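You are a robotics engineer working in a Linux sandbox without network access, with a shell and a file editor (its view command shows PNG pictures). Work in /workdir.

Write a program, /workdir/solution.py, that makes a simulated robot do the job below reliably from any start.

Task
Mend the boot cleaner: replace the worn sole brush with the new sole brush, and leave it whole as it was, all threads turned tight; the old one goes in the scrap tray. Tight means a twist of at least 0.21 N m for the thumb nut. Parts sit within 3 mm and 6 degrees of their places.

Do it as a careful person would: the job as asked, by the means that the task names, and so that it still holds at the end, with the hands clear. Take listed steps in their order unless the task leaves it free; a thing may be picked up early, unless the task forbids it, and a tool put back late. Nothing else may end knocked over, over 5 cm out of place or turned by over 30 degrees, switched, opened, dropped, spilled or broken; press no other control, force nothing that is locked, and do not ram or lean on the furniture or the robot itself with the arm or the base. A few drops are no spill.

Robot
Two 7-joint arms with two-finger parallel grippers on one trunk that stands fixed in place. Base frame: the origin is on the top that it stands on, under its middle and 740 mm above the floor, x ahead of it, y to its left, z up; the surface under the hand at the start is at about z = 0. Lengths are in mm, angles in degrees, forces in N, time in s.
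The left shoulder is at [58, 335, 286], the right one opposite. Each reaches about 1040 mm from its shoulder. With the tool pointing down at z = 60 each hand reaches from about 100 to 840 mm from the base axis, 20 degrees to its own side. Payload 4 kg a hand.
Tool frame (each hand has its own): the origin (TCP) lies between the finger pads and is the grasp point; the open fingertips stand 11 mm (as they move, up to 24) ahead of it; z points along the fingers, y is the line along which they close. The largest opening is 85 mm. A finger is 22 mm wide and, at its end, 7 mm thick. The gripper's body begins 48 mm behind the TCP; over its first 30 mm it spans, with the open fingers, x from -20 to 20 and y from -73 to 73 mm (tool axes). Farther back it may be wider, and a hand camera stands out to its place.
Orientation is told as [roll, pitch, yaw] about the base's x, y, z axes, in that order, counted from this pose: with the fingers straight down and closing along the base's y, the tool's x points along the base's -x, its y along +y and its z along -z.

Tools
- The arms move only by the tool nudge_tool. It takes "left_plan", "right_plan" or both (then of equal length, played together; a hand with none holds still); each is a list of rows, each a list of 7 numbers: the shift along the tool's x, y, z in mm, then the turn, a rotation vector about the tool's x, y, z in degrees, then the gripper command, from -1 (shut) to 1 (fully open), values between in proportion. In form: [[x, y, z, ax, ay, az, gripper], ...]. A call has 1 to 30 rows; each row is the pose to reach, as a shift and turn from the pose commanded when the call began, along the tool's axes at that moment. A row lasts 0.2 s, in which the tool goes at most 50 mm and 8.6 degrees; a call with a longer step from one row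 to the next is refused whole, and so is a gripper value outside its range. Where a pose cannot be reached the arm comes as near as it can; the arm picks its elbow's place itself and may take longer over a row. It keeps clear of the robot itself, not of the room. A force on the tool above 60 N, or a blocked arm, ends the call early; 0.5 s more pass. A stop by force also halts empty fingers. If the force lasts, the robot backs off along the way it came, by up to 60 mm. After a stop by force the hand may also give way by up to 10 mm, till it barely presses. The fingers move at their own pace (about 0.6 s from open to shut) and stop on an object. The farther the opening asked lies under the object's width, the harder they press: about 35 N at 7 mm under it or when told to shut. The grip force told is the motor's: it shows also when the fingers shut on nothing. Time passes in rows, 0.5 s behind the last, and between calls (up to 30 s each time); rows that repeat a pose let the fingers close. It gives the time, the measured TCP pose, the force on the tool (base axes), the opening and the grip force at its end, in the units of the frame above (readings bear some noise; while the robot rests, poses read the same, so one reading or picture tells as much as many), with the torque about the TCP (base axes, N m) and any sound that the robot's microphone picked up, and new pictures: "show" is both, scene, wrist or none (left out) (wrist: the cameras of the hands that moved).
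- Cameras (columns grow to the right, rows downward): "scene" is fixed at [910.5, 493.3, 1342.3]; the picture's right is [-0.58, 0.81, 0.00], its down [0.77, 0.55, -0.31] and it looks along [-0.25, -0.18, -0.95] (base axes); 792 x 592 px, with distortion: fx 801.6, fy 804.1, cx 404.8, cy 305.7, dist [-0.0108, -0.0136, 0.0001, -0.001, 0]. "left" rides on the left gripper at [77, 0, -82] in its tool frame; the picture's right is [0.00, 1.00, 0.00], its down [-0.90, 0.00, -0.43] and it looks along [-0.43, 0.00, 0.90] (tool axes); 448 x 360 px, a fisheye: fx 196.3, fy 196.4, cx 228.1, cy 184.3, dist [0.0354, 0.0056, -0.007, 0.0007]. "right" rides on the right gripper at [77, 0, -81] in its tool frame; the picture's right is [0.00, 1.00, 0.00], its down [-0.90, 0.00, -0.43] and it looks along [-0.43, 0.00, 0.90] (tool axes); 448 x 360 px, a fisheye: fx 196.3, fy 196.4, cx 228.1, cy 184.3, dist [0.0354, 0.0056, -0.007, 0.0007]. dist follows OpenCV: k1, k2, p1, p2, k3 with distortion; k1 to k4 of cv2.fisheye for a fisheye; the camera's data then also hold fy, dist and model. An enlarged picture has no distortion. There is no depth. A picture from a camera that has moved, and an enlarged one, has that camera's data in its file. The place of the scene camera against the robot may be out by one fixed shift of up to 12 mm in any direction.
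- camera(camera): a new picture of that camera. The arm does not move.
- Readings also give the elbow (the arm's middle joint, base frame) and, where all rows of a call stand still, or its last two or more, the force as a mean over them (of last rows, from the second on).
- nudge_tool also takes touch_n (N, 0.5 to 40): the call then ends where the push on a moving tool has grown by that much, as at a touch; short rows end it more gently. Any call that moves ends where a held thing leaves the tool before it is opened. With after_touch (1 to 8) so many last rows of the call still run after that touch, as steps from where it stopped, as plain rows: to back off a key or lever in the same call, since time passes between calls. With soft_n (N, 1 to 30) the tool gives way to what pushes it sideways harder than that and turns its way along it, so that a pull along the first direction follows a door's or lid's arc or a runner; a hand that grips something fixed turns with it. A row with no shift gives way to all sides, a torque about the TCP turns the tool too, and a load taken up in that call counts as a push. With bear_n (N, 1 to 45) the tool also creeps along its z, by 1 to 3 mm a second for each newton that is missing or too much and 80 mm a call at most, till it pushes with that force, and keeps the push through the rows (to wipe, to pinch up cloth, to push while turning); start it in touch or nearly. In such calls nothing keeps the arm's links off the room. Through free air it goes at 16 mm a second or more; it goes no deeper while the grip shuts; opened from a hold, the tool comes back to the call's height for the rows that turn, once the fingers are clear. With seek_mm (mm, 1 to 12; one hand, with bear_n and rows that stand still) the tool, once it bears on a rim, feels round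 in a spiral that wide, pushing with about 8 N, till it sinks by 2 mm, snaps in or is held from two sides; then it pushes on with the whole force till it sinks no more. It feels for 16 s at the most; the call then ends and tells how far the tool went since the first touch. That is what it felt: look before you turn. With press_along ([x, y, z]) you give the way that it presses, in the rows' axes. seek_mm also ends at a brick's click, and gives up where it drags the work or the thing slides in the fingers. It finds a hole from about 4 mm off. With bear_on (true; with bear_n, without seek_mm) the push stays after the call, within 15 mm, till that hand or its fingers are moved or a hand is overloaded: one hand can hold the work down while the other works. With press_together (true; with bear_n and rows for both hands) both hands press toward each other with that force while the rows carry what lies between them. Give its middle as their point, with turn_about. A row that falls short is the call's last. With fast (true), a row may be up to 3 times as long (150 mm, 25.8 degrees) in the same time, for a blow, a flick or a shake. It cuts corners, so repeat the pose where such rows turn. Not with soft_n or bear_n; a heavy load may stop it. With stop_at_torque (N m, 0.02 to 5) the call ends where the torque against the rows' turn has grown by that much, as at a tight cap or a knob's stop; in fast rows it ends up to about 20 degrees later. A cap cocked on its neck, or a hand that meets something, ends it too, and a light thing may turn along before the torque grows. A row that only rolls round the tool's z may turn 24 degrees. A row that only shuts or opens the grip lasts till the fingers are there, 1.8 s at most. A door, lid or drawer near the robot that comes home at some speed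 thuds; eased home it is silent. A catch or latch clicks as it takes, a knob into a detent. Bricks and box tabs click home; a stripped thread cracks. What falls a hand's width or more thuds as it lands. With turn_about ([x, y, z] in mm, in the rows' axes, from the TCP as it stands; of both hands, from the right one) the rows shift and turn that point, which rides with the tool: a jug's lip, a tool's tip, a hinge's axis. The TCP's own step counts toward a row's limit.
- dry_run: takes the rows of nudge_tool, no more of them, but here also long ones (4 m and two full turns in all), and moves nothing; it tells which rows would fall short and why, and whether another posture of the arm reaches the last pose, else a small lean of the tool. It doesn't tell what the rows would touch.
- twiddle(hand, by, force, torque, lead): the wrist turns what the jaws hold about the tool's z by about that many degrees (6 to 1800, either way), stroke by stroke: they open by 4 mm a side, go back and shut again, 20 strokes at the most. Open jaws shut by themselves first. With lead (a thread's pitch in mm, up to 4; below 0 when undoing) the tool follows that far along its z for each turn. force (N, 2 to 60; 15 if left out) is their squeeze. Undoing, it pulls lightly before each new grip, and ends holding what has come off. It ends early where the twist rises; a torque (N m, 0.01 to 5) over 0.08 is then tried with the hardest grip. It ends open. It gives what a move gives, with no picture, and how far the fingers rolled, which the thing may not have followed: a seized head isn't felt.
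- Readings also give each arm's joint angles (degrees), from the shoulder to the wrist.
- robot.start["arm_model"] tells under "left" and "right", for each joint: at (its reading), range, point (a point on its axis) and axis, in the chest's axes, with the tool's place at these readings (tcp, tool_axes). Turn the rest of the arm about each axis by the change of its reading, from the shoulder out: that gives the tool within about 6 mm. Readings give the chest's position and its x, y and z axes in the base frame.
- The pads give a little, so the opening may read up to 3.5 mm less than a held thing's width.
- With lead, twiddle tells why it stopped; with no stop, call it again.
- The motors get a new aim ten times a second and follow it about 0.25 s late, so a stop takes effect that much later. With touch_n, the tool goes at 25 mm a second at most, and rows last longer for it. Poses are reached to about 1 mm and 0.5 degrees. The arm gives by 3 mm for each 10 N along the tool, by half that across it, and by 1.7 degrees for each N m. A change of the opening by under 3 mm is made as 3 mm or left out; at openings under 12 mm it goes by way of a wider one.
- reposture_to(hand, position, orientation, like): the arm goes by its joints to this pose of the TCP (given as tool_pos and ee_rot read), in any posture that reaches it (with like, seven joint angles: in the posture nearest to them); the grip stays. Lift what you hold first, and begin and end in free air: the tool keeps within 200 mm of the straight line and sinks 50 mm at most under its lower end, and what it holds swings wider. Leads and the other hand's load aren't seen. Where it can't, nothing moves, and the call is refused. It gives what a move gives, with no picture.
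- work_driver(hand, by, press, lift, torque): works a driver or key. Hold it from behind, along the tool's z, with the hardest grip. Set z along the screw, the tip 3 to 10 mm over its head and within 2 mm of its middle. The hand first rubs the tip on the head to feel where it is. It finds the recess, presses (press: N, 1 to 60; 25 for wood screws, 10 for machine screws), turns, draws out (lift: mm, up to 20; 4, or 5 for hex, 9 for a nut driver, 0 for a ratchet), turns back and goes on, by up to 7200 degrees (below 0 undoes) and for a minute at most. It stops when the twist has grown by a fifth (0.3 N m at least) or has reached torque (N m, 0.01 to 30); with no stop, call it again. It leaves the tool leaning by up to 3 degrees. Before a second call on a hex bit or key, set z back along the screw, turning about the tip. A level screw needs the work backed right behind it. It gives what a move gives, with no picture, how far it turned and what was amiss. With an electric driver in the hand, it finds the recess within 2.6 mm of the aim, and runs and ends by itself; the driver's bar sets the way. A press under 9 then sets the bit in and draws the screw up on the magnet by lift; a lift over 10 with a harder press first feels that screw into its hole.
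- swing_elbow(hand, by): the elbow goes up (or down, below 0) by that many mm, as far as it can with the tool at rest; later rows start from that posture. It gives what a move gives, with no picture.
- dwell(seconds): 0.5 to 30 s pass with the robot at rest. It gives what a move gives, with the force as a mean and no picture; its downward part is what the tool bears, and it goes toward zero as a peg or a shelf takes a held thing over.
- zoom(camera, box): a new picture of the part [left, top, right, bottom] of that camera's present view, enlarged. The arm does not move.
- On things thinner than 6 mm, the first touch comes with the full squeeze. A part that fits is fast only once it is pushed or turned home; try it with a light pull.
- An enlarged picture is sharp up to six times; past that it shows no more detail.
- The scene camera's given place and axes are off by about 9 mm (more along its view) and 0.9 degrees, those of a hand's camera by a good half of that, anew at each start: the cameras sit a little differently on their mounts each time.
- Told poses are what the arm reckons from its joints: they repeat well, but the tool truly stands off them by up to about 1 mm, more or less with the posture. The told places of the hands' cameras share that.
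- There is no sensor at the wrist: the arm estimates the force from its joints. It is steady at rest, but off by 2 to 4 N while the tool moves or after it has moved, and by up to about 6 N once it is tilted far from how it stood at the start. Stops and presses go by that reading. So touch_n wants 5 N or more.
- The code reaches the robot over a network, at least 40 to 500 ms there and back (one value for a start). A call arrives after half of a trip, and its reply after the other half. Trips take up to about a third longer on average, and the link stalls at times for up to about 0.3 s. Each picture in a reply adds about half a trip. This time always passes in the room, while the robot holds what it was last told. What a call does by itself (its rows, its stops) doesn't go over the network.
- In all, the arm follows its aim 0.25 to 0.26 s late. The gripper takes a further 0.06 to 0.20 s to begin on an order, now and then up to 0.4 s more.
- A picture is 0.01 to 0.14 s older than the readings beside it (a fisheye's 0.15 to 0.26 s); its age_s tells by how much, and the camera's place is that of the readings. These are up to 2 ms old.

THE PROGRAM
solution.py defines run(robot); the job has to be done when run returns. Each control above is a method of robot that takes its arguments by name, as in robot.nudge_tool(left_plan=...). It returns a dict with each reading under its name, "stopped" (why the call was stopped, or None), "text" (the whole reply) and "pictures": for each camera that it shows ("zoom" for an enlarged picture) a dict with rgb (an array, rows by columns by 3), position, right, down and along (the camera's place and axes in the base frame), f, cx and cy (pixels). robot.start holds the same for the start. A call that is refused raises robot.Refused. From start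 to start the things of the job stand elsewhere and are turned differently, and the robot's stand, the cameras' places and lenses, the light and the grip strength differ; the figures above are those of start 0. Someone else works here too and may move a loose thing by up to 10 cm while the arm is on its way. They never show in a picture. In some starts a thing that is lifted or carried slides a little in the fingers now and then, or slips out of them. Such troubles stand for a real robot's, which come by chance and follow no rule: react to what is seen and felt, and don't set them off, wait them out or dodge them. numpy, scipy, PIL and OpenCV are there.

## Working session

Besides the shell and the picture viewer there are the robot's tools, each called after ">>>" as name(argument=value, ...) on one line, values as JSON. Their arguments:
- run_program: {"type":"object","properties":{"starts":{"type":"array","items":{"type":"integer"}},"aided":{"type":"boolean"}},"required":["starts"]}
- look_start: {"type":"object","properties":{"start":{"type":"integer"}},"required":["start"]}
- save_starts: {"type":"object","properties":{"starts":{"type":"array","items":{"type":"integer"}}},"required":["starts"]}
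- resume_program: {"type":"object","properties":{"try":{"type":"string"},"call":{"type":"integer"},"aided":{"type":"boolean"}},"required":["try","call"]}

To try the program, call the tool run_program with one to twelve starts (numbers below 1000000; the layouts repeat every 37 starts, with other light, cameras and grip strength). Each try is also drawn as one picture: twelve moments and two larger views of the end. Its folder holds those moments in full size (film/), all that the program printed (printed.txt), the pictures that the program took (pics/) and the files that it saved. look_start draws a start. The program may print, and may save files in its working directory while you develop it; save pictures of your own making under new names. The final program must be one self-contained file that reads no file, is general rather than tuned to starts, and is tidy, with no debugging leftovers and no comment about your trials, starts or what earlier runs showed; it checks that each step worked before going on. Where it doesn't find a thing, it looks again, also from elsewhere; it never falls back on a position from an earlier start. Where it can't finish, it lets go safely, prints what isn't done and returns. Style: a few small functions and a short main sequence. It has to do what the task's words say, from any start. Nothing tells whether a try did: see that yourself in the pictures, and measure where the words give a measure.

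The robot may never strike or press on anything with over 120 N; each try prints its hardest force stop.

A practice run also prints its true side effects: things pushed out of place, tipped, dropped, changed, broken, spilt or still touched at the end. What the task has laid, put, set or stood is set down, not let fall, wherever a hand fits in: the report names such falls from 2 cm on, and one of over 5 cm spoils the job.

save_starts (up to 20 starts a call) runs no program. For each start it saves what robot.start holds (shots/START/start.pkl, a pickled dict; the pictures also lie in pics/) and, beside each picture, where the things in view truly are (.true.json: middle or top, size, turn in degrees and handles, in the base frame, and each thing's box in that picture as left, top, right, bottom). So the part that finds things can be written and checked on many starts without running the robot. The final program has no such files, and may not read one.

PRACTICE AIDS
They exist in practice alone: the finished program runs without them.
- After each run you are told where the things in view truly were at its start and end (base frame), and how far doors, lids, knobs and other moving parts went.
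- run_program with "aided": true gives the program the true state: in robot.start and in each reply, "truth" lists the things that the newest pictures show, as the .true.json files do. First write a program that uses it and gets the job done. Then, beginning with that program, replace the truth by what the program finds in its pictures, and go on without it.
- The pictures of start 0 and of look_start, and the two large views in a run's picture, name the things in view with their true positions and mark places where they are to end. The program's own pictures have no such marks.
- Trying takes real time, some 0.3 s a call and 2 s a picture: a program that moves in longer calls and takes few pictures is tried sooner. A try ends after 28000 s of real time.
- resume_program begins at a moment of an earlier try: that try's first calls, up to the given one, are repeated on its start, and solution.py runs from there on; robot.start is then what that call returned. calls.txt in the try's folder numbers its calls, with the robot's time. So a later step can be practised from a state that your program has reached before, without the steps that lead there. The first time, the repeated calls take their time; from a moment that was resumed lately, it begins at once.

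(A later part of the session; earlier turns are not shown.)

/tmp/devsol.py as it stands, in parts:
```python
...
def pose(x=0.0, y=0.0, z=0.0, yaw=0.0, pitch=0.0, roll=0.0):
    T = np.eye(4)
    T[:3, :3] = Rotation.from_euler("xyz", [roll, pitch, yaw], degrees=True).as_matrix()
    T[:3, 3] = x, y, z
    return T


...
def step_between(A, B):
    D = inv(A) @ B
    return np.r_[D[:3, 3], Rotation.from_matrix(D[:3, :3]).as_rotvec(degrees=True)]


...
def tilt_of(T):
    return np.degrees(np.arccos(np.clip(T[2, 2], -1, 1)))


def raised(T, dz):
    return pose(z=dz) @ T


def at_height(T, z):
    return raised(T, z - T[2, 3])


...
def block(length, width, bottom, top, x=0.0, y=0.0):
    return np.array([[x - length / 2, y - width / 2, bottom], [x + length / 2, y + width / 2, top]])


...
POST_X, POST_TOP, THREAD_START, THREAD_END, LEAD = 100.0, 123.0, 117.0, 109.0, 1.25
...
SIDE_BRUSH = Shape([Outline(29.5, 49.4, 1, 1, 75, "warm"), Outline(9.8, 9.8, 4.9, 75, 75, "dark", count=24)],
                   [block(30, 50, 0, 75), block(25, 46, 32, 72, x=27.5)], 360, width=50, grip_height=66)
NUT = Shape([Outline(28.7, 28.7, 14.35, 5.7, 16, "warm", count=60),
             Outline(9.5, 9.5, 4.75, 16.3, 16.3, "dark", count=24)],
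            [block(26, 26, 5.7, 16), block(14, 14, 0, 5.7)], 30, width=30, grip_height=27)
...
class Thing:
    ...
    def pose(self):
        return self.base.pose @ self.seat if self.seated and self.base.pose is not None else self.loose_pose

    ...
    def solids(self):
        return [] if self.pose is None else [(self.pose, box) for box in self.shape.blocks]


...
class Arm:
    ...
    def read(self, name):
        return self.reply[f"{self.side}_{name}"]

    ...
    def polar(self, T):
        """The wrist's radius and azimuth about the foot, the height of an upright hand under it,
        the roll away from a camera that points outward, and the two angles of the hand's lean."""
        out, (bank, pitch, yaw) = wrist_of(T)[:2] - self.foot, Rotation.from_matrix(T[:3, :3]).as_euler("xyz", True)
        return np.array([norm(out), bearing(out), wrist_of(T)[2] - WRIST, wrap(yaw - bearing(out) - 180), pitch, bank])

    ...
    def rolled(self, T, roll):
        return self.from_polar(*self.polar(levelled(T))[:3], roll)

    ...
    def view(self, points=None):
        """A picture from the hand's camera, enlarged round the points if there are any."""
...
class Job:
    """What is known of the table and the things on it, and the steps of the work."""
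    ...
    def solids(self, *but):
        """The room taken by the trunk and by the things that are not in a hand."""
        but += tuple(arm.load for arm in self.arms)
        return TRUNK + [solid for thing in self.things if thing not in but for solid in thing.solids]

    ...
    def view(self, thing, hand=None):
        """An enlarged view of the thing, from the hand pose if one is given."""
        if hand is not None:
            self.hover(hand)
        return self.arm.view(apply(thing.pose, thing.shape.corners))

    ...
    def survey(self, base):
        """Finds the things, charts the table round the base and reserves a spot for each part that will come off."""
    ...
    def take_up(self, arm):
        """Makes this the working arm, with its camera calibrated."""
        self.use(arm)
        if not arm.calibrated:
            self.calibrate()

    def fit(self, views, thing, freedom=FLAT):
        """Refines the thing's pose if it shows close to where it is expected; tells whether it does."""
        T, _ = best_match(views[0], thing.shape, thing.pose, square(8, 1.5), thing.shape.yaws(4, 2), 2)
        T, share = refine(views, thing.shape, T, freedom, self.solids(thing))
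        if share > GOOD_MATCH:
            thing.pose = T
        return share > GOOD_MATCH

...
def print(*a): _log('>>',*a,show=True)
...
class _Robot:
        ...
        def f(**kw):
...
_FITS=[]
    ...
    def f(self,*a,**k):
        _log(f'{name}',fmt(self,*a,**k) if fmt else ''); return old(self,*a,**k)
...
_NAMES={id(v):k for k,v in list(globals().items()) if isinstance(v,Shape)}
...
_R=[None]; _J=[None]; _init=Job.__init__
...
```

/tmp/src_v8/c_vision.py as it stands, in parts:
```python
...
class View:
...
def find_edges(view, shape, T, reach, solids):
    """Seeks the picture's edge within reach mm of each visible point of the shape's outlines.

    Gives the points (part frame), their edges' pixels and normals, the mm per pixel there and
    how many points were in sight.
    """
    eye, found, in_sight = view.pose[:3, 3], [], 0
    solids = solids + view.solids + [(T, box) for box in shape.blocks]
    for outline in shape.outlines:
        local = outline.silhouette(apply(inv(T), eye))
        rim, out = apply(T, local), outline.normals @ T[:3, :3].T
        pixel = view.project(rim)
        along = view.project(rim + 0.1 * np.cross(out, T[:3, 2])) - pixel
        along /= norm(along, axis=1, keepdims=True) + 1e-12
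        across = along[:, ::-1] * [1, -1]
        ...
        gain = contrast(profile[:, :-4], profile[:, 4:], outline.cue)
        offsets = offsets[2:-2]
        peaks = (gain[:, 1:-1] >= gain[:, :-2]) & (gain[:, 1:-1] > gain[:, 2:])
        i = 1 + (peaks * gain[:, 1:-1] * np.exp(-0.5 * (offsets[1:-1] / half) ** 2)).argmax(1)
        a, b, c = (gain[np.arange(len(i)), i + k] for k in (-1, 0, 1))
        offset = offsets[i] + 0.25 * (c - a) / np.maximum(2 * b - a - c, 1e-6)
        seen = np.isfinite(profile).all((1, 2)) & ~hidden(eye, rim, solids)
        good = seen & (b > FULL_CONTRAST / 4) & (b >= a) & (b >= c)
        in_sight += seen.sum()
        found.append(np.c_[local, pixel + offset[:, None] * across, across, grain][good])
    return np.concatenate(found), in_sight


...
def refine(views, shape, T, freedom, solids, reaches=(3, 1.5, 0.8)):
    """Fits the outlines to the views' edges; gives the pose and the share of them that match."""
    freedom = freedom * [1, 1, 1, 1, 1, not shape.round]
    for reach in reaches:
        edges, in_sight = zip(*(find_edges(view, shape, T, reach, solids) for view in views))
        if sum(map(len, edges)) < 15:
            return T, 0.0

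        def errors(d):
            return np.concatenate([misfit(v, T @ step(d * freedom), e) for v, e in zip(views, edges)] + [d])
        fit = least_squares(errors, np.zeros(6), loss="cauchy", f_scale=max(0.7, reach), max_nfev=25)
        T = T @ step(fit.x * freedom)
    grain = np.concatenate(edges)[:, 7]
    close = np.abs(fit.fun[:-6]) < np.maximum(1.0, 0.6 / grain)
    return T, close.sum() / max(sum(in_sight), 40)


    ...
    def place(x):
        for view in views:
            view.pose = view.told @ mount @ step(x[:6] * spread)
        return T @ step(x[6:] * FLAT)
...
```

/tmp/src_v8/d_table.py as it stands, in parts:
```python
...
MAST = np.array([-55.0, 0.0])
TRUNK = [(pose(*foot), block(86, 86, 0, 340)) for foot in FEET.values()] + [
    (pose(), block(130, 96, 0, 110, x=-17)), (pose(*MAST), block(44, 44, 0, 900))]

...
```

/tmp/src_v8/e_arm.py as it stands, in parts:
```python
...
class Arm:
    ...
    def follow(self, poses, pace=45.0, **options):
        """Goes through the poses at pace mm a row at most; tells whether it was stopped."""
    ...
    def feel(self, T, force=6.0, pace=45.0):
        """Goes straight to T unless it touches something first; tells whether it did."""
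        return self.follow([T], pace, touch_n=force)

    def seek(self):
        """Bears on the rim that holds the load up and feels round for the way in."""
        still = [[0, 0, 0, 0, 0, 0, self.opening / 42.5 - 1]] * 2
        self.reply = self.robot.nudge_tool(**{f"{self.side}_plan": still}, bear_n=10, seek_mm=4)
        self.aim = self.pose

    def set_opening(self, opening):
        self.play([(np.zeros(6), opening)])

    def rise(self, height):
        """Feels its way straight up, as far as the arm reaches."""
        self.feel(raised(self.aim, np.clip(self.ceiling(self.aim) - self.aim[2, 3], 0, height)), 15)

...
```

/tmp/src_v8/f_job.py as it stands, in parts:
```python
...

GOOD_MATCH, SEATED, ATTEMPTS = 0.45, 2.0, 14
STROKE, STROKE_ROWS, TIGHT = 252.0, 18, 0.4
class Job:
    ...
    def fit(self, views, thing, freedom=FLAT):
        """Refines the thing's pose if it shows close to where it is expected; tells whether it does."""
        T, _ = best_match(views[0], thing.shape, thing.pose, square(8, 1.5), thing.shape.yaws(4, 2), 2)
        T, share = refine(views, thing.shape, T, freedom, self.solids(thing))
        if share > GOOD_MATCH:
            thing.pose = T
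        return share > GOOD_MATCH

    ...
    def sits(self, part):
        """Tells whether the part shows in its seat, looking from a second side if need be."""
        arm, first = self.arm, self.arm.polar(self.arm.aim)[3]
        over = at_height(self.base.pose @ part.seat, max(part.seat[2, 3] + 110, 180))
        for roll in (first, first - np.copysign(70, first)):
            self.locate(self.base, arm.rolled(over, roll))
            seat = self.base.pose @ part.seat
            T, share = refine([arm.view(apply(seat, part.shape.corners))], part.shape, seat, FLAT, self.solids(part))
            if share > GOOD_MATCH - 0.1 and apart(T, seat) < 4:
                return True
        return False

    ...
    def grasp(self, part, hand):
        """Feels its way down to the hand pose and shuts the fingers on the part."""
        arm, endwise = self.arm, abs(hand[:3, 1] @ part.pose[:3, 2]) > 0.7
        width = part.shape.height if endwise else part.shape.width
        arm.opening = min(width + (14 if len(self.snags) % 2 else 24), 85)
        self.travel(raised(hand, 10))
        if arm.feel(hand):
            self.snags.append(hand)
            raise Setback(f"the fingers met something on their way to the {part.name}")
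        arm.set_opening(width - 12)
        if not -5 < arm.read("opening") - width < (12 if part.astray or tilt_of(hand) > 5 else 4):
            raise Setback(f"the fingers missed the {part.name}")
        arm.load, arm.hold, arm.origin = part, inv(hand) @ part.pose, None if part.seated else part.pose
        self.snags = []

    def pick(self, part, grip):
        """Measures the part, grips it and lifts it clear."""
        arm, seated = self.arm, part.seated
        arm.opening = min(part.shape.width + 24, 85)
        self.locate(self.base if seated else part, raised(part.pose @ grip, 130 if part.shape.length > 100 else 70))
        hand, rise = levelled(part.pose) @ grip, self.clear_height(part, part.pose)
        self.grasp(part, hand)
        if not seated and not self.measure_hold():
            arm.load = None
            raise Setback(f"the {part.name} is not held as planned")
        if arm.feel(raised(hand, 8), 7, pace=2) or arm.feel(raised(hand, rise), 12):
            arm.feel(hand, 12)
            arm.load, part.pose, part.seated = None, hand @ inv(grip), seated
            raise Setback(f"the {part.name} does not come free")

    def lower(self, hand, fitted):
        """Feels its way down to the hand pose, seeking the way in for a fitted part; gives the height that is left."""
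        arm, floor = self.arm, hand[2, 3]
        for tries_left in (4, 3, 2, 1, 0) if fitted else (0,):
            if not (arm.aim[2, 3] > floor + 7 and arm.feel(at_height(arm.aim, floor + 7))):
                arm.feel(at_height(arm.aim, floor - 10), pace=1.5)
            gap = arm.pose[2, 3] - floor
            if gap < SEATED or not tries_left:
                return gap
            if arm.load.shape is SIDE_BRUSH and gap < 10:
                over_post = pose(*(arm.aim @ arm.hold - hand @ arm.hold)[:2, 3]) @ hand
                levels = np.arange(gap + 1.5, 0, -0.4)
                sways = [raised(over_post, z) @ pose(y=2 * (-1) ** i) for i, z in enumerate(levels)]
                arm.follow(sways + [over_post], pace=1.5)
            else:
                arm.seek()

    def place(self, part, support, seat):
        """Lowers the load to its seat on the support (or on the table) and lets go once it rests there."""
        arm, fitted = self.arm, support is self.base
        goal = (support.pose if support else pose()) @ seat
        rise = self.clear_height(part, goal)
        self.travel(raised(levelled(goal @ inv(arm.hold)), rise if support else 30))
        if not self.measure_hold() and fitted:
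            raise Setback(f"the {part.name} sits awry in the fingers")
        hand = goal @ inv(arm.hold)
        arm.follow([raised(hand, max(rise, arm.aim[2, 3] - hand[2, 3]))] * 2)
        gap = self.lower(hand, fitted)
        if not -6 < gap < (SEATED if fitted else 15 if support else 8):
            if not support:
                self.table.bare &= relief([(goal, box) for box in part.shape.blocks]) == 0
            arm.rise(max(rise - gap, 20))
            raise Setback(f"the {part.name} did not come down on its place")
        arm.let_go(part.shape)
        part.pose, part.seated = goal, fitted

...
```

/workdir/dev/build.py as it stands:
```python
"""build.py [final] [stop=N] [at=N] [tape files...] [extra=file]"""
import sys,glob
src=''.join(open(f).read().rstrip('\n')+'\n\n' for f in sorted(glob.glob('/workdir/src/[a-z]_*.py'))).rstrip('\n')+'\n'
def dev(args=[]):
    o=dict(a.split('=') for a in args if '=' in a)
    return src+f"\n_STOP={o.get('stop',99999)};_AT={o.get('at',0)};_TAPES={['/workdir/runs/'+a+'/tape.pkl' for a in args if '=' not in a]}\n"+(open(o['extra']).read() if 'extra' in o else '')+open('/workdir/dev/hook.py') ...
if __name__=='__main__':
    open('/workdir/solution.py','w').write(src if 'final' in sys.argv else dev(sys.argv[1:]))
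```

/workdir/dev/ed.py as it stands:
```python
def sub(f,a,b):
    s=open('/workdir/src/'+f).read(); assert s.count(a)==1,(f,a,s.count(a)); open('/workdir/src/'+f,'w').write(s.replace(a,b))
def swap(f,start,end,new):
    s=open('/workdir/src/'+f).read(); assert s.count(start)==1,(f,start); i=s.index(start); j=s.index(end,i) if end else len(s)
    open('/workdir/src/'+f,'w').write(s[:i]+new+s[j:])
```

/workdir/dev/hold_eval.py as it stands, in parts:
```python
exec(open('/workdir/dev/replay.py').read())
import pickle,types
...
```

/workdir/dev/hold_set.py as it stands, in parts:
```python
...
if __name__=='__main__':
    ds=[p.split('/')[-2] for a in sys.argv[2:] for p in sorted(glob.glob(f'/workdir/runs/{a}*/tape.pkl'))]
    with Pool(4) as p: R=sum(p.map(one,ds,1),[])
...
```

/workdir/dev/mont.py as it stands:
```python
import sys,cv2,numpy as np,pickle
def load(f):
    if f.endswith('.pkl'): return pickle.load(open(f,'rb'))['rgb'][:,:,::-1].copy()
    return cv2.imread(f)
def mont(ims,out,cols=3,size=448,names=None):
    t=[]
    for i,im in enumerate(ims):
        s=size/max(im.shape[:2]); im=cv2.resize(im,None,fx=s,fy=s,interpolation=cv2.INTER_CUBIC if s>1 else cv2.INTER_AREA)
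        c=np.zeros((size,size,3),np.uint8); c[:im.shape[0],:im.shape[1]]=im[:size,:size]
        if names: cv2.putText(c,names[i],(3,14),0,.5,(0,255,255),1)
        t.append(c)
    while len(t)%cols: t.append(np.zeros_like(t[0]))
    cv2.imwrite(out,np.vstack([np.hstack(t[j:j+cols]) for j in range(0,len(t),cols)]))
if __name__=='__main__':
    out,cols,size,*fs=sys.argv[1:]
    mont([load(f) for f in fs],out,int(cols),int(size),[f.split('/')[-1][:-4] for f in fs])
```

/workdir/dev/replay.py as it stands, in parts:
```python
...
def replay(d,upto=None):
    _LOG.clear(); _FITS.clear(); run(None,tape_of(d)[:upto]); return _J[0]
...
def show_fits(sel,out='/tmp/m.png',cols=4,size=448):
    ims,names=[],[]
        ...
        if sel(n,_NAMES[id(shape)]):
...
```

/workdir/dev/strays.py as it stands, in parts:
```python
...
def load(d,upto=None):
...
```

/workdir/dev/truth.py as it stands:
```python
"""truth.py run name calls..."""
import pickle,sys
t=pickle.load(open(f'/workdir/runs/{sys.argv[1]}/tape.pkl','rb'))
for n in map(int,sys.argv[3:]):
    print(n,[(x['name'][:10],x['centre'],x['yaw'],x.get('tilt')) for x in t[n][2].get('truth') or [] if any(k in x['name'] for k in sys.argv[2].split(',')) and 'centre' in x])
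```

View /tmp/m.png

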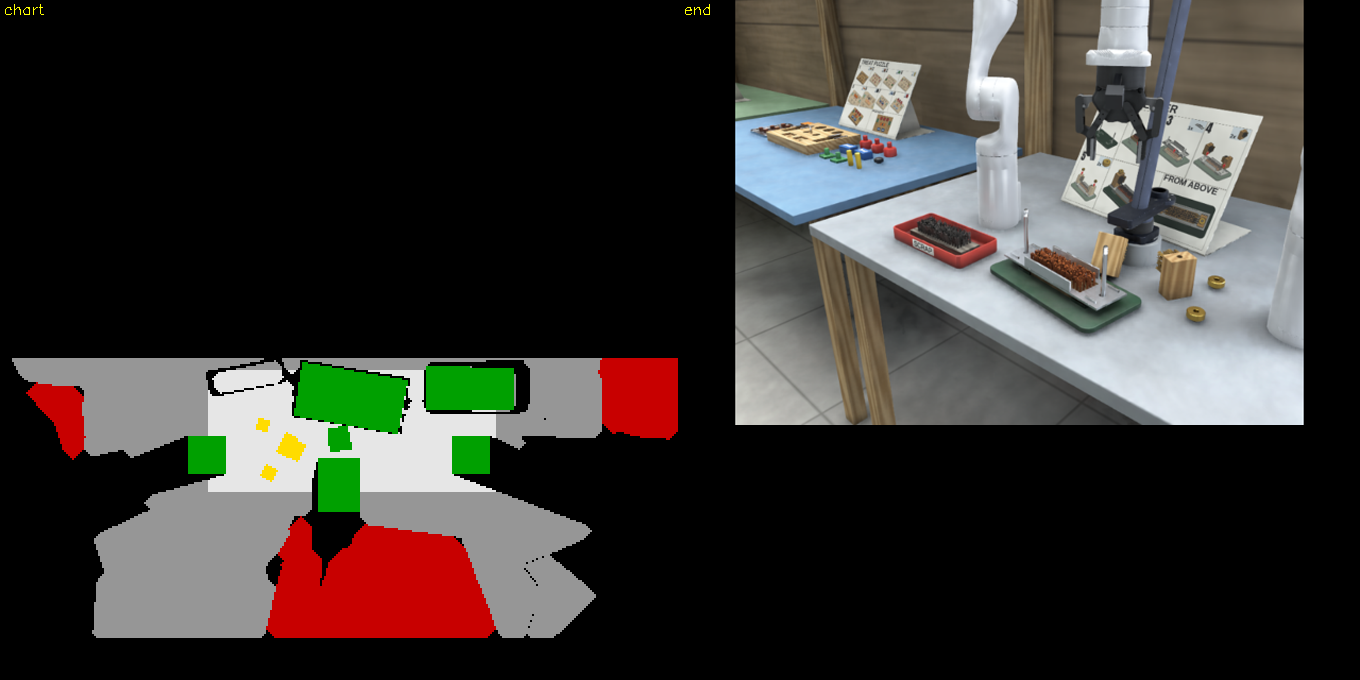

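```bash
cd /workdir; cat > /tmp/e.py <<'E'
exec(open('/workdir/dev/ed.py').read())
sub('c_vision.py','''    Gives the points (part frame), their edges' pixels and normals, the mm per pixel there and
    how many points were in sight.
    """
    eye, found, in_sight = view.pose[:3, 3], [], 0''','''    Gives rows of the point (part frame), its edge's pixel and normal, the mm per pixel there and
    whether it lies on an end; and how many points were in sight on the sides and on the ends.
    """
    eye, found, in_sight = view.pose[:3, 3], [], 0''')
sub('c_vision.py','''        in_sight += seen.sum()
        found.append(np.c_[local, pixel + offset[:, None] * across, across, grain][good])''','''        on_end = np.abs(outline.normals[:, 0]) > 0.7
        in_sight += np.bincount(on_end[seen], minlength=2)
        found.append(np.c_[local, pixel + offset[:, None] * across, across, grain, on_end][good])''')
sub('c_vision.py','''    grain = np.concatenate(edges)[:, 7]
    close = np.abs(fit.fun[:-6]) < np.maximum(1.0, 0.6 / grain)
    return T, close.sum() / max(sum(in_sight), 40)''','''    (grain, on_end), in_sight = np.concatenate(edges)[:, 7:].T, sum(in_sight)
    close = np.bincount(on_end > 0, np.abs(fit.fun[:-6]) < np.maximum(1.0, 0.6 / grain), minlength=2)
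    _AX.append((close, in_sight))
    return T, close.sum() / max(in_sight.sum(), 40)''')
E
python3 /tmp/e.py; cat > /tmp/t1.py <<'E'
_AX=[]
exec(open('/workdir/dev/replay.py').read())
from multiprocessing import Pool
def one(d):
    out=[]; old=globals()['refine']
    def rf(views,shape,T,*a,**k):
        _AX.clear(); R,s=old(views,shape,T,*a,**k)
        if _AX: out.append((d,len(_R[0].rec)-1,_NAMES[id(shape)],sys._getframe(1).f_code.co_name,s,*_AX[0]))
        return R,s
    globals()['refine']=rf
    try: replay(d)
    except BaseException as e: pass
    globals()['refine']=old
    return out
ds=[p.split('/')[-2] for a in ('036','031') for p in sorted(glob.glob(f'/workdir/runs/{a}*/tape.pkl'))]
with Pool(2) as p: R=sum(p.map(one,ds,1),[])
pickle.dump(R,open('/tmp/ax.pkl','wb'))
E
time python3 /tmp/t1.py >/dev/null; cat > /tmp/t2.py <<'E'
import pickle,numpy as np,collections
R=pickle.load(open('/tmp/ax.pkl','rb')); G=collections.defaultdict(list)
for d,n,sh,who,s,c,i in R:
    if s>0.35 and who!='<listcomp>': G[sh,who].append((d,n,round(s,2),(c/np.maximum(i,6)).round(2),i))
for k,v in G.items():
    m=np.array([x[3].min() for x in v]); print(k,len(v),'min share pct',np.percentile(m,[0,5,25,50]).round(2),'min in sight',np.min([x[4] for x in v],0))
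    for x in v:
        if x[3].min()<0.3: print('     ',*x)
E
python3 /tmp/t2.py
```

```text
('BASE', 'calibrate') 104 min share pct [0.25 0.62 0.81 0.9 ] min in sight [55  9]
      036_start83 22 0.78 [0.98 0.25] [87 32]
('BASE', 'fit') 263 min share pct [0.31 0.67 0.87 0.93] min in sight [56 12]
('NUT', 'measure_hold') 177 min share pct [0.63 0.85 0.92 0.95] min in sight [21 28]
('SIDE_BRUSH', 'measure_hold') 171 min share pct [0.59 0.63 0.72 0.79] min in sight [27 36]
('FRAME', 'measure_hold') 111 min share pct [0.45 0.74 0.92 0.96] min in sight [102  48]
('TRAY', 'fit') 24 min share pct [0.   0.08 0.72 0.96] min in sight [54 26]
      036_start83 175 0.6 [0.89 0.  ] [54 26]
      036_start83 191 0.59 [0.87 0.  ] [54 26]
('NEW_BRUSH', 'fit') 22 min share pct [0.17 0.5  0.63 0.84] min in sight [33 42]
      036_start81 226 0.51 [0.69 0.17] [142  72]
('NEW_BRUSH', 'measure_hold') 75 min share pct [0.39 0.42 0.96 1.  ] min in sight [10 36]
('NEW_BRUSH', 'sits') 10 min share pct [0.5  0.5  0.52 0.59] min in sight [34 72]
('FRAME', 'fit') 13 min share pct [0.51 0.62 0.76 0.9 ] min in sight [134  78]
('FRAME', 'sits') 9 min share pct [0.43 0.5  0.81 0.98] min in sight [63 50]
('SIDE_BRUSH', 'fit') 18 min share pct [0.52 0.71 0.77 0.82] min in sight [41 37]
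('SIDE_BRUSH', 'sits') 16 min share pct [0.52 0.55 0.66 0.77] min in sight [35 28]
('NUT', 'fit') 18 min share pct [0.85 0.87 0.88 0.93] min in sight [27 34]
('NUT', 'sits') 16 min share pct [0.47 0.59 0.68 0.78] min in sight [31 34]
real	2m33.044s
user	4m49.781s
sys	0m9.592s
```

```bash
cd /workdir; grep "fit#.*TRAY" runs/036_start83/log.txt; python3 dev/truth.py 036_start83 tray,worn 0 175 191; cat > /tmp/t1.py <<'E'
_AX=[]
exec(open('/workdir/dev/replay.py').read())
replay('036_start81',240); A=[f for f in _FITS if _NAMES[id(f[2])]=='NEW_BRUSH' and f[0]>220]; A=[A[0],A[1],A[-1]]
replay('036_start83',195); A+=[f for f in _FITS if _NAMES[id(f[2])]=='TRAY'][:1]
_FITS[:]=A; show_fits(lambda n,s:True)
E
python3 /tmp/t1.py >/dev/null
```

```text
    fit#175 TRAY [ 376.7 -294.9    0.    88.1    0.     0. ] share 0.60
    fit#191 TRAY [ 376.7 -296.1    0.    88.1    0.     0. ] share 0.59
0 [('worn sole ', [210.0, 40.0, 34.0], 22.0, 0), ('scrap tray', [375.0, -280.0, 15.0], 90.0, 0)]
175 [('worn sole ', [210.0, 40.0, 34.0], 22.0, 0), ('scrap tray', [375.0, -280.0, 15.0], 90.0, 0)]
191 [('worn sole ', [377.0, -296.0, 24.0], 89.0, 0), ('scrap tray', [375.0, -280.0, 15.0], 90.0, 0)]
```

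View /tmp/m.png

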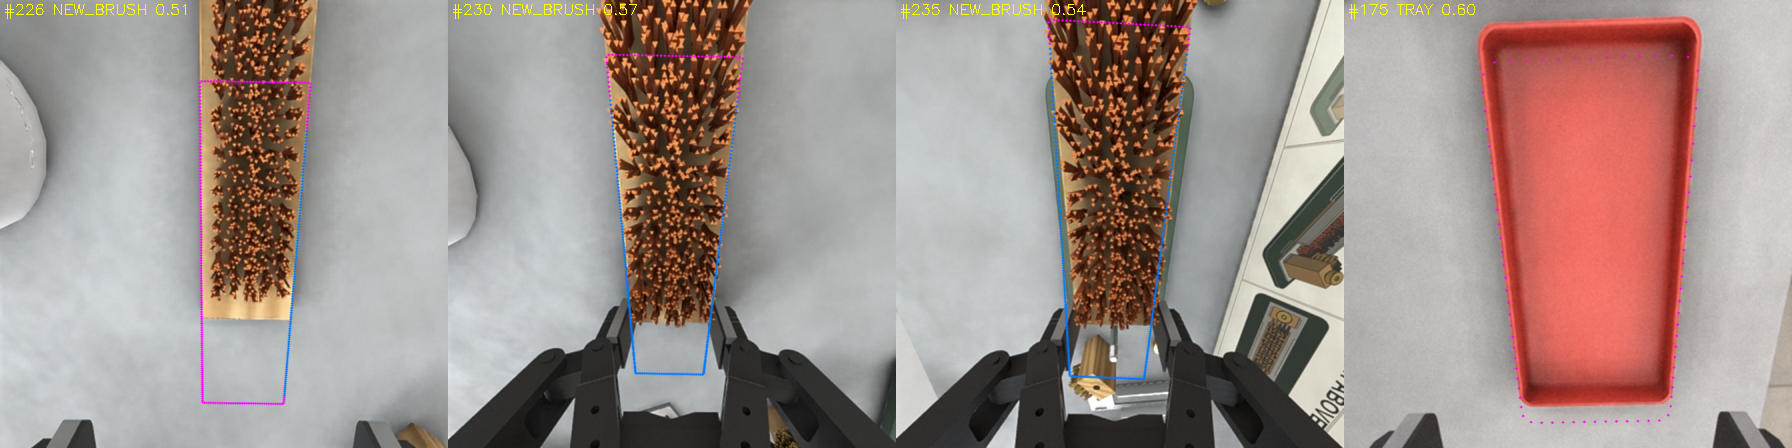

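```bash
cd /workdir; cat > /tmp/t2.py <<'E'
import pickle,numpy as np,collections
R=pickle.load(open('/tmp/ax.pkl','rb')); G=collections.defaultdict(list)
for d,n,sh,who,s,c,i in R:
    if who!='calibrate': G[d,n,sh,who].append((round(s,2),(c/np.maximum(i,[10,20])).min().round(2),i.tolist()))
for k,v in G.items():
    if max(x[1] for x in v)<0.52: print(k,v)
E
python3 /tmp/t2.py | sed 's/np.float64//g'; cat > /tmp/e.py <<'E'
exec(open('/workdir/dev/ed.py').read())
sub('c_vision.py','''    _AX.append((close, in_sight))
    return T, close.sum() / max(in_sight.sum(), 40)''','''    return T, (close / np.maximum(in_sight, [10, 20])).min()''')
sub('c_vision.py','''gives the pose and the share of them that match."""''','''gives the pose and the lesser share of sides or ends that match."""''')
sub('d_table.py','''    (pose(), block(130, 96, 0, 110, x=-17)), (pose(*MAST), block(44, 44, 0, 900))]''','''    (pose(), block(130, 96, 0, 110, x=-17)), (pose(), block(156, 56, 0, 110)), (pose(*MAST), block(44, 44, 0, 900))]''')
sub('e_arm.py','''    def seek(self):''','''    def line_up(self, T):
        """Comes down to T from a little above, again until the readings show no lag from the joints' friction."""
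        offset = inv(self.pose) @ self.aim
        for _ in range(5):
            self.follow([raised(T, 8), T], pace=5)
            self.aim = self.pose @ offset
            if norm(step_between(self.aim, T) * [1, 1, 0, 0, 0, 2]) < 0.35:
                return

    def seek(self):''')
sub('e_arm.py','''        """Feels its way straight up, as far as the arm reaches."""
        self.feel(''','''        """Feels its way straight up, as far as the arm reaches; tells whether something held it back."""
        return self.feel(''')
sub('f_job.py','''        arm.set_opening(width - 12)
        if not -5 < arm.read("opening") - width < (12 if part.astray or tilt_of(hand) > 5 else 4):
''','''        arm.set_opening(width - 16)
        if abs(arm.read("opening") - width + 0.5) > (12 if part.astray or tilt_of(hand) > 5 else 4.5):
''')
sub('f_job.py','''        if arm.feel(raised(hand, 8), 7, pace=2) or arm.feel(raised(hand, rise), 12):''','''        if arm.feel(raised(hand, 8), 7 if part.shape is NUT else 12, pace=2) or arm.feel(raised(hand, rise), 12):''')
swap('f_job.py','    def lower(self','    def place(self','''    def ease_in(self, hand, gap):
        """Works the load past the edge that holds it a gap above the hand pose."""
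        arm = self.arm
        if arm.load.shape is SIDE_BRUSH and gap < 10:
            over_post = pose(*(arm.aim @ arm.hold - hand @ arm.hold)[:2, 3]) @ hand
            levels = np.arange(gap + 1.5, 0, -0.4)
            sways = [raised(over_post, z) @ pose(y=2 * (-1) ** i) for i, z in enumerate(levels)]
            arm.follow(sways + [over_post], pace=1.5)
        elif arm.load is self.frame and arm.load.pose[2, 3] > POST_TOP - 10:
            # Bearing on a post's top would pivot the long frame in the fingers, so it is only wiggled.
            wiggles = [arm.aim @ pose(1.5 * np.cos(i), 1.5 * np.sin(i), 0, np.sin(2.6 * i)) for i in range(19)]
            arm.follow(wiggles + [arm.aim])
        else:
            arm.seek()

    def lower(self, hand, fitted):
        """Feels its way down to the hand pose, easing a fitted part in; gives the height that is left."""
        arm, floor = self.arm, hand[2, 3]
        for tries_left in range(4 if fitted else 1, -1, -1):
            if not (arm.aim[2, 3] > floor + 7 and arm.feel(at_height(arm.aim, floor + 7))):
                arm.feel(at_height(arm.aim, floor - 10), pace=1.5)
            gap = arm.pose[2, 3] - floor
            if gap < SEATED or not tries_left:
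                return gap
            if fitted:
                self.ease_in(hand, gap)

''')
sub('f_job.py','''        arm.follow([raised(hand, max(rise, arm.aim[2, 3] - hand[2, 3]))] * 2)
''','''        if fitted:
            arm.line_up(raised(hand, rise - 6))
        else:
            arm.follow([raised(hand, max(rise, arm.aim[2, 3] - hand[2, 3]))] * 2)
''')
sub('f_job.py','''            arm.rise(max(rise - gap, 20))
''','''            if arm.rise(max(rise - gap, 20)):
                arm.load, part.astray = None, True
''')
E
python3 /tmp/e.py
```

```text
('036_start74', 127, 'BASE', 'fit') [((0.88), (0.43), [104, 28])]
('036_start74', 188, 'NEW_BRUSH', 'fit') [((0.83), (0.5), [141, 72])]
('036_start74', 227, 'NEW_BRUSH', 'sits') [((0.58), (0.5), [36, 72])]
('036_start74', 279, 'FRAME', 'sits') [((0.69), (0.43), [67, 54])]
('036_start74', 281, 'BASE', 'fit') [((0.87), (0.41), [104, 29])]
('036_start78', 268, 'SIDE_BRUSH', 'fit') [((0.23), (0.17), [42, 61])]
('036_start78', 272, 'SIDE_BRUSH', 'fit') [((0.19), (0.07), [27, 37])]
('036_start78', 278, 'SIDE_BRUSH', 'fit') [((0.21), (0.12), [42, 38])]
('036_start78', 282, 'SIDE_BRUSH', 'fit') [((0.17), (0.16), [42, 62])]
('036_start78', 308, 'BASE', 'fit') [((0.89), (0.48), [104, 29])]
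('036_start80', 223, 'FRAME', 'fit') [((0.14), (0.13), [134, 78])]
('036_start80', 295, 'BASE', 'fit') [((0.97), (0.45), [103, 12])]
('036_start81', 70, 'BASE', 'fit') [((0.95), (0.5), [103, 16])]
('036_start81', 226, 'NEW_BRUSH', 'fit') [((0.51), (0.17), [142, 72])]
('036_start81', 230, 'NEW_BRUSH', 'measure_hold') [((0.57), (0.42), [18, 36]), ((0.57), (0.42), [18, 36]), ((0.57), (0.39), [17, 36])]
('036_start81', 235, 'NEW_BRUSH', 'measure_hold') [((0.54), (0.39), [14, 36]), ((0.56), (0.42), [14, 36]), ((0.54), (0.44), [10, 36])]
('036_start83', 146, 'BASE', 'fit') [((0.57), (0.31), [103, 26])]
('036_start83', 175, 'TRAY', 'fit') [((0.6), (0.0), [54, 26])]
('036_start83', 191, 'TRAY', 'fit') [((0.59), (0.0), [54, 26])]
('036_start83', 195, 'NEW_BRUSH', 'fit') [((0.83), (0.5), [141, 72])]
('036_start84', 221, 'NEW_BRUSH', 'sits') [((0.75), (0.5), [141, 72])]
('036_start87', 174, 'TRAY', 'fit') [((0.82), (0.5), [54, 26])]
('036_start89', 122, 'BASE', 'fit') [((0.89), (0.46), [104, 28])]
('036_start89', 204, 'NEW_BRUSH', 'sits') [((0.58), (0.51), [35, 72])]
('036_start89', 227, 'BASE', 'fit') [((0.88), (0.47), [104, 30])]
('036_start90', 225, 'FRAME', 'fit') [((0.82), (0.51), [134, 78])]
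('036_start90', 360, 'NUT', 'sits') [((0.72), (0.47), [38, 38])]
```

```bash
cd /workdir; cat > /tmp/e.py <<'E'
exec(open('/workdir/dev/ed.py').read())
sub('f_job.py','GOOD_MATCH, SEATED, ATTEMPTS = 0.45, 2.0, 14','FAIR_MATCH, GOOD_MATCH, SEATED, ATTEMPTS = 0.35, 0.5, 2.0, 14')
sub('f_job.py','''        if share > GOOD_MATCH:
            thing.pose = T
        return share > GOOD_MATCH''','''        if share > FAIR_MATCH:
            thing.pose = T
        return share > FAIR_MATCH''')
sub('f_job.py','share > GOOD_MATCH - 0.1 and','share > FAIR_MATCH and')
E
python3 /tmp/e.py; cat > /tmp/t1.py <<'E'
exec(open('/workdir/dev/replay.py').read())
replay('036_start74',130); A=[f for f in _FITS if f[0]==127]
replay('036_start83',148); A+=[f for f in _FITS if f[0]==146]
replay('036_start89',124); A+=[f for f in _FITS if f[0]==122]
replay('036_start74',190); A+=[f for f in _FITS if f[0]==188]
_FITS[:]=A; show_fits(lambda n,s:True)
E
python3 /tmp/t1.py >/dev/null; grep "fit#.*BASE" runs/036_start83/log.txt | sed -n 5,20p
```

```text
    fit#25 BASE [208.9  42.2   0.   20.3   0.    0. ] share 0.98
    fit#54 BASE [208.7  42.4   0.   20.3   0.    0. ] share 0.96
    fit#68 BASE [211.6  36.5   0.   20.3   0.    0. ] share 0.97
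    fit#107 BASE [206.7  40.   -2.8  22.5  -0.3   1.1] share 0.97
    fit#107 BASE [207.5  40.1  -3.1  22.7  -1.    1.5] share 0.97
    fit#107 BASE [212.6  45.1  -1.9  22.4  -0.   -0.8] share 0.99
    fit#107 BASE [212.6  36.   -4.   22.5  -0.2   0.3] share 0.97
    fit#109 BASE [212.   39.8   0.   21.4   0.    0. ] share 0.94
    fit#130 BASE [208.3  42.2   0.   20.3   0.    0. ] share 0.93
    fit#146 BASE [213.6  37.4   0.   20.2   0.    0. ] share 0.57
    fit#161 BASE [211.4  40.1   0.   20.2   0.    0. ] share 0.96
    fit#177 BASE [211.2  39.8   0.   20.1   0.    0. ] share 0.93
    fit#193 BASE [211.4  39.5   0.   20.1   0.    0. ] share 0.91
    fit#213 BASE [211.4  40.    0.   20.2   0.    0. ] share 0.88
    fit#216 BASE [211.   40.1   0.   20.2   0.    0. ] share 0.93Traceback (most recent call last):
  File "/tmp/t1.py", line 6, in <module>
    _FITS[:]=A; show_fits(lambda n,s:True)
                ~~~~~~~~~^^^^^^^^^^^^^^^^^
  File "<string>", line 24, in show_fits
  File "/workdir/dev/mont.py", line 13, in mont
    cv2.imwrite(out,np.vstack([np.hstack(t[j:j+cols]) for j in range(0,len(t),cols)]))
                    ~~~~~~~~~^^^^^^^^^^^^^^^^^^^^^^^^^^^^^^^^^^^^^^^^^^^^^^^^^^^^^^^^
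    return _nx.concatenate(arrs, 0, dtype=dtype, casting=casting)
           ~~~~~~~~~~~~~~~^^^^^^^^^^^^^^^^^^^^^^^^^^^^^^^^^^^^^^^
ValueError: need at least one array to concatenate
```

View /tmp/m.png

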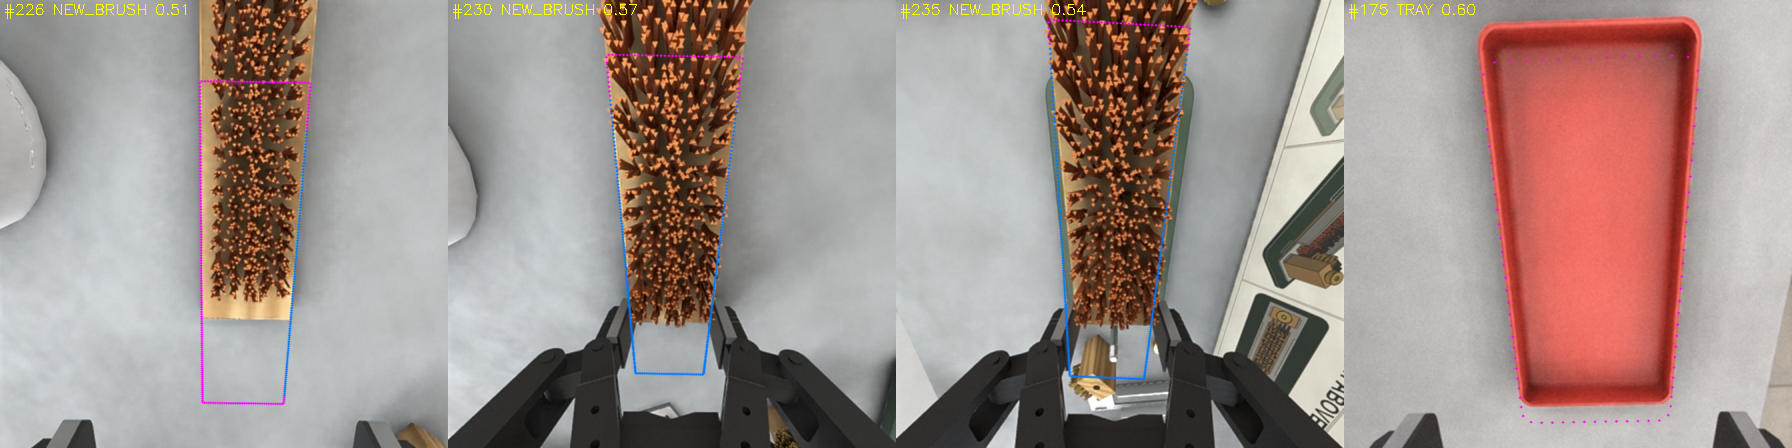

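```bash
cd /workdir; cat > /tmp/t3.py <<'E'
import glob,pickle,re,sys
for a in sys.argv[1:]:
  for f in sorted(glob.glob(f'/workdir/runs/{a}*/log.txt')):
    t=pickle.load(open(f.replace('log.txt','tape.pkl'),'rb'))
    tr=[x for x in t[0][2].get('truth',[]) if 'base' in x['name']]
    print(f.split('/')[-2],[(x['centre'][:2],x['yaw']) for x in tr])
    for l in open(f):
        if 'calib' in l: print('    ',re.sub(' +',' ',l.strip()))
E
python3 /tmp/t3.py 036 029
```

```text
036_start74 [([478.0, 276.0], 166.0)]
     calib [-2.81, -2.18, 0.95, -0.0, 1.0, -0.95] [477.3 276.4 0. -12.5 0. 0. ] 0.23
     calib [-0.5, 0.46, -4.7, -0.55, 0.46, 0.18] [479.6 275.8 0. -14.8 0. 0. ] 0.32
036_start76 [([544.0, 64.0], -150.0)]
     calib [-0.32, -4.45, 2.7, -0.56, -0.15, 0.38] [544.6 62.8 0. 29.8 0. 0. ] 0.16
     calib [3.45, 3.35, 8.87, 0.66, -0.36, -0.71] [543.8 62.6 0. 30.2 0. 0. ] 0.23
036_start78 [([209.0, 5.0], 59.0)]
     calib [3.24, 2.61, -7.99, -0.63, 0.37, -0.97] [208.4 4.6 0. 59.6 0. 0. ] 0.34
     calib [10.35, -5.37, -7.47, 0.41, -0.82, 0.53] [209.9 4.2 0. 58.4 0. 0. ] 0.16
036_start80 [([460.0, 181.0], 143.0)]
     calib [-2.76, 3.11, 8.45, 0.12, 1.02, -1.16] [458.9 180. 0. -36.4 0. 0. ] 0.21
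     calib [-3.27, -0.82, 2.99, 0.13, -0.04, 0.18] [460.4 180.1 0. -37.4 0. 0. ] 0.17
036_start81 [([487.0, 78.0], -175.0)]
     calib [-2.14, 5.78, -4.56, 0.02, 0.13, -0.6] [486.2 77.7 0. 5.4 0. 0. ] 0.19
     calib [0.32, 2.94, -5.23, 0.45, -0.38, 0.04] [486. 78.6 0. 5.2 0. 0. ] 0.24
036_start83 [([210.0, 40.0], 22.0)]
     calib [8.65, 3.07, -4.73, -0.82, -1.42, 1.68] [210.7 41.3 0. 20.2 0. 0. ] 0.31
     calib [3.97, -0.91, -4.26, 0.02, -0.48, 1.04] [211.1 40.3 0. 21.3 0. 0. ] 0.22
036_start84 [([248.0, 6.0], 28.0)]
     calib [-4.75, -1.13, -6.14, 0.51, -0.01, 0.08] [248.1 5.5 0. 28.1 0. 0. ] 0.16
     calib [-3.76, 1.28, 9.87, 0.09, 0.21, -0.15] [247.5 4.1 0. 27.8 0. 0. ] 0.20
036_start86 [([483.0, 137.0], -175.0)]
     calib [1.87, -5.25, 1.0, -1.07, -0.62, 0.25] [484.3 136.7 0. 4. 0. 0. ] 0.16
     calib [-3.36, 2.05, -9.98, 0.17, -0.11, 0.13] [482.7 137.3 0. 4.5 0. 0. ] 0.17
036_start87 [([202.0, -31.0], 81.0)]
     calib [3.32, -2.57, -7.69, 0.38, -0.32, 0.1] [203.4 -30.7 0. 80.4 0. 0. ] 0.13
     calib [1.83, 7.93, -1.79, 0.17, -0.35, -0.36] [202.8 -31.4 0. 80.8 0. 0. ] 0.21
036_start88 [([542.0, -107.0], -19.0)]
     calib [2.6, 1.61, -6.16, 0.38, -0.26, 0.34] [ 542.1 -107.1 0. -19. 0. 0. ] 0.29
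036_start89 [([462.0, 97.0], 156.0)]
     calib [-8.49, 1.61, -10.77, 0.66, 0.42, -1.0] [462.2 98.3 0. -23.2 0. 0. ] 0.24
     calib [2.42, -1.72, 1.72, 0.27, -0.06, 0.01] [463.3 97.3 0. -24.9 0. 0. ] 0.18
036_start90 [([546.0, 73.0], -163.0)]
     calib [-1.27, 0.97, -13.84, -0.01, 0.57, 0.51] [545.4 72. 0. 16.6 0. 0. ] 0.20
     calib [0.23, -3.11, 4.24, 0.24, 0.39, -0.05] [545.6 72. 0. 16.9 0. 0. ] 0.16
029_start1 [([209.0, -38.0], 95.0)]
     calib [1.04, -2.28, 4.25, -0.35, 0.12, 0.04] [209.7 -37. 0. -84.8 0. 0. ] 0.15
     calib [3.74, 6.35, 12.44, 0.63, 0.03, -0.59] [209.5 -37.2 0. -84.5 0. 0. ] 0.22
029_start11 [([493.0, 246.0], -174.0)]
     calib [5.64, -3.33, -7.19, -0.83, -0.64, 0.33] [493.3 247.8 0. 5.9 0. 0. ] 0.21
029_start19 [([246.0, 10.0], 27.0)]
     calib [-2.05, -3.27, 0.53, -0.07, 0.07, -0.11] [246.2 9.4 0. 27.1 0. 0. ] 0.20
     calib [-7.61, 0.68, 0.26, -0.72, -0.11, 0.16] [246.1 9.7 0. 27. 0. 0. ] 0.25
029_start20 [([501.0, 224.0], -133.0)]
     calib [4.9, -4.2, 0.43, -0.14, -1.06, 0.19] [499.7 223.9 0. 46.4 0. 0. ] 0.19
029_start26 [([450.0, 193.0], -133.0)]
     calib [3.5, -2.06, -1.31, 0.02, -0.54, 0.43] [452.3 193.8 0. 45.9 0. 0. ] 0.21
     calib [2.95, 3.2, -4.19, -0.11, -0.01, -0.25] [449.9 191.7 0. 46.7 0. 0. ] 0.21
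029_start3 [([481.0, 171.0], -135.0)]
     calib [-4.8, -2.62, 3.68, -0.23, 0.08, -0.07] [479.6 172.1 0. 45.5 0. 0. ] 0.20
     calib [3.28, 1.02, -2.67, 0.06, 0.31, -0.01] [480.9 171.9 0. 45.3 0. 0. ] 0.19
029_start5 [([447.0, 126.0], -152.0)]
     calib [1.17, 3.38, 4.12, -0.61, 0.12, 0.14] [446.9 125.8 0. 27.3 0. 0. ] 0.14
     calib [-1.96, -2.11, 2.54, 0.19, -0.14, 0.15] [447.3 125.5 0. 27.6 0. 0. ] 0.14
029_start8 [([232.0, -233.0], 93.0)]
     calib [-1.46, -0.78, -1.44, 0.39, 0.28, 0.3] [ 231.8 -233.7 0. -87.5 0. 0. ] 0.20
     calib [3.48, 1.54, -1.18, -0.27, -0.47, 0.29] [ 229.9 -233.7 0. -87.4 0. 0. ] 0.17
```

```bash
cd /workdir; cat > dev/x_cal.py <<'E'
def run(robot):
    job=Job(robot); job.survey(job.base); out={}
    for arm in (job.arm,[a for a in job.arms if a is not job.arm][0]):
        job.take_up(arm); V=[]; t=np.sign(arm.polar(arm.aim)[3] or 1)
        L=[(115,0,0,380),(0,0,0,380),(-115,0,0,380),(-115,0,0,200),(0,0,0,200),(115,0,0,200),(90,0,110,220),(90,0,-110,220),(0,0,110,220),(0,0,-110,220),(-90,0,110,220),(-90,0,-110,220),(115,40,0,380),(115,0,-50,220),(0,0,50,220),(-115,70,0,220)]
        for roll,x,y,z in L:
            v=job.view(job.base,arm.rolled(at_height(job.base.pose,z),t*roll)@pose(x,y)); V.append((v.lens,v.solids,arm.aim.copy()))
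        out[arm.side]=(V,arm.mount,arm.camera)
    import pickle; pickle.dump((out,job.base.pose,job.solids(job.base)),open('cal.pkl','wb'))
E
python3 dev/build.py extra=dev/x_cal.py
```

```text
(no output)
```

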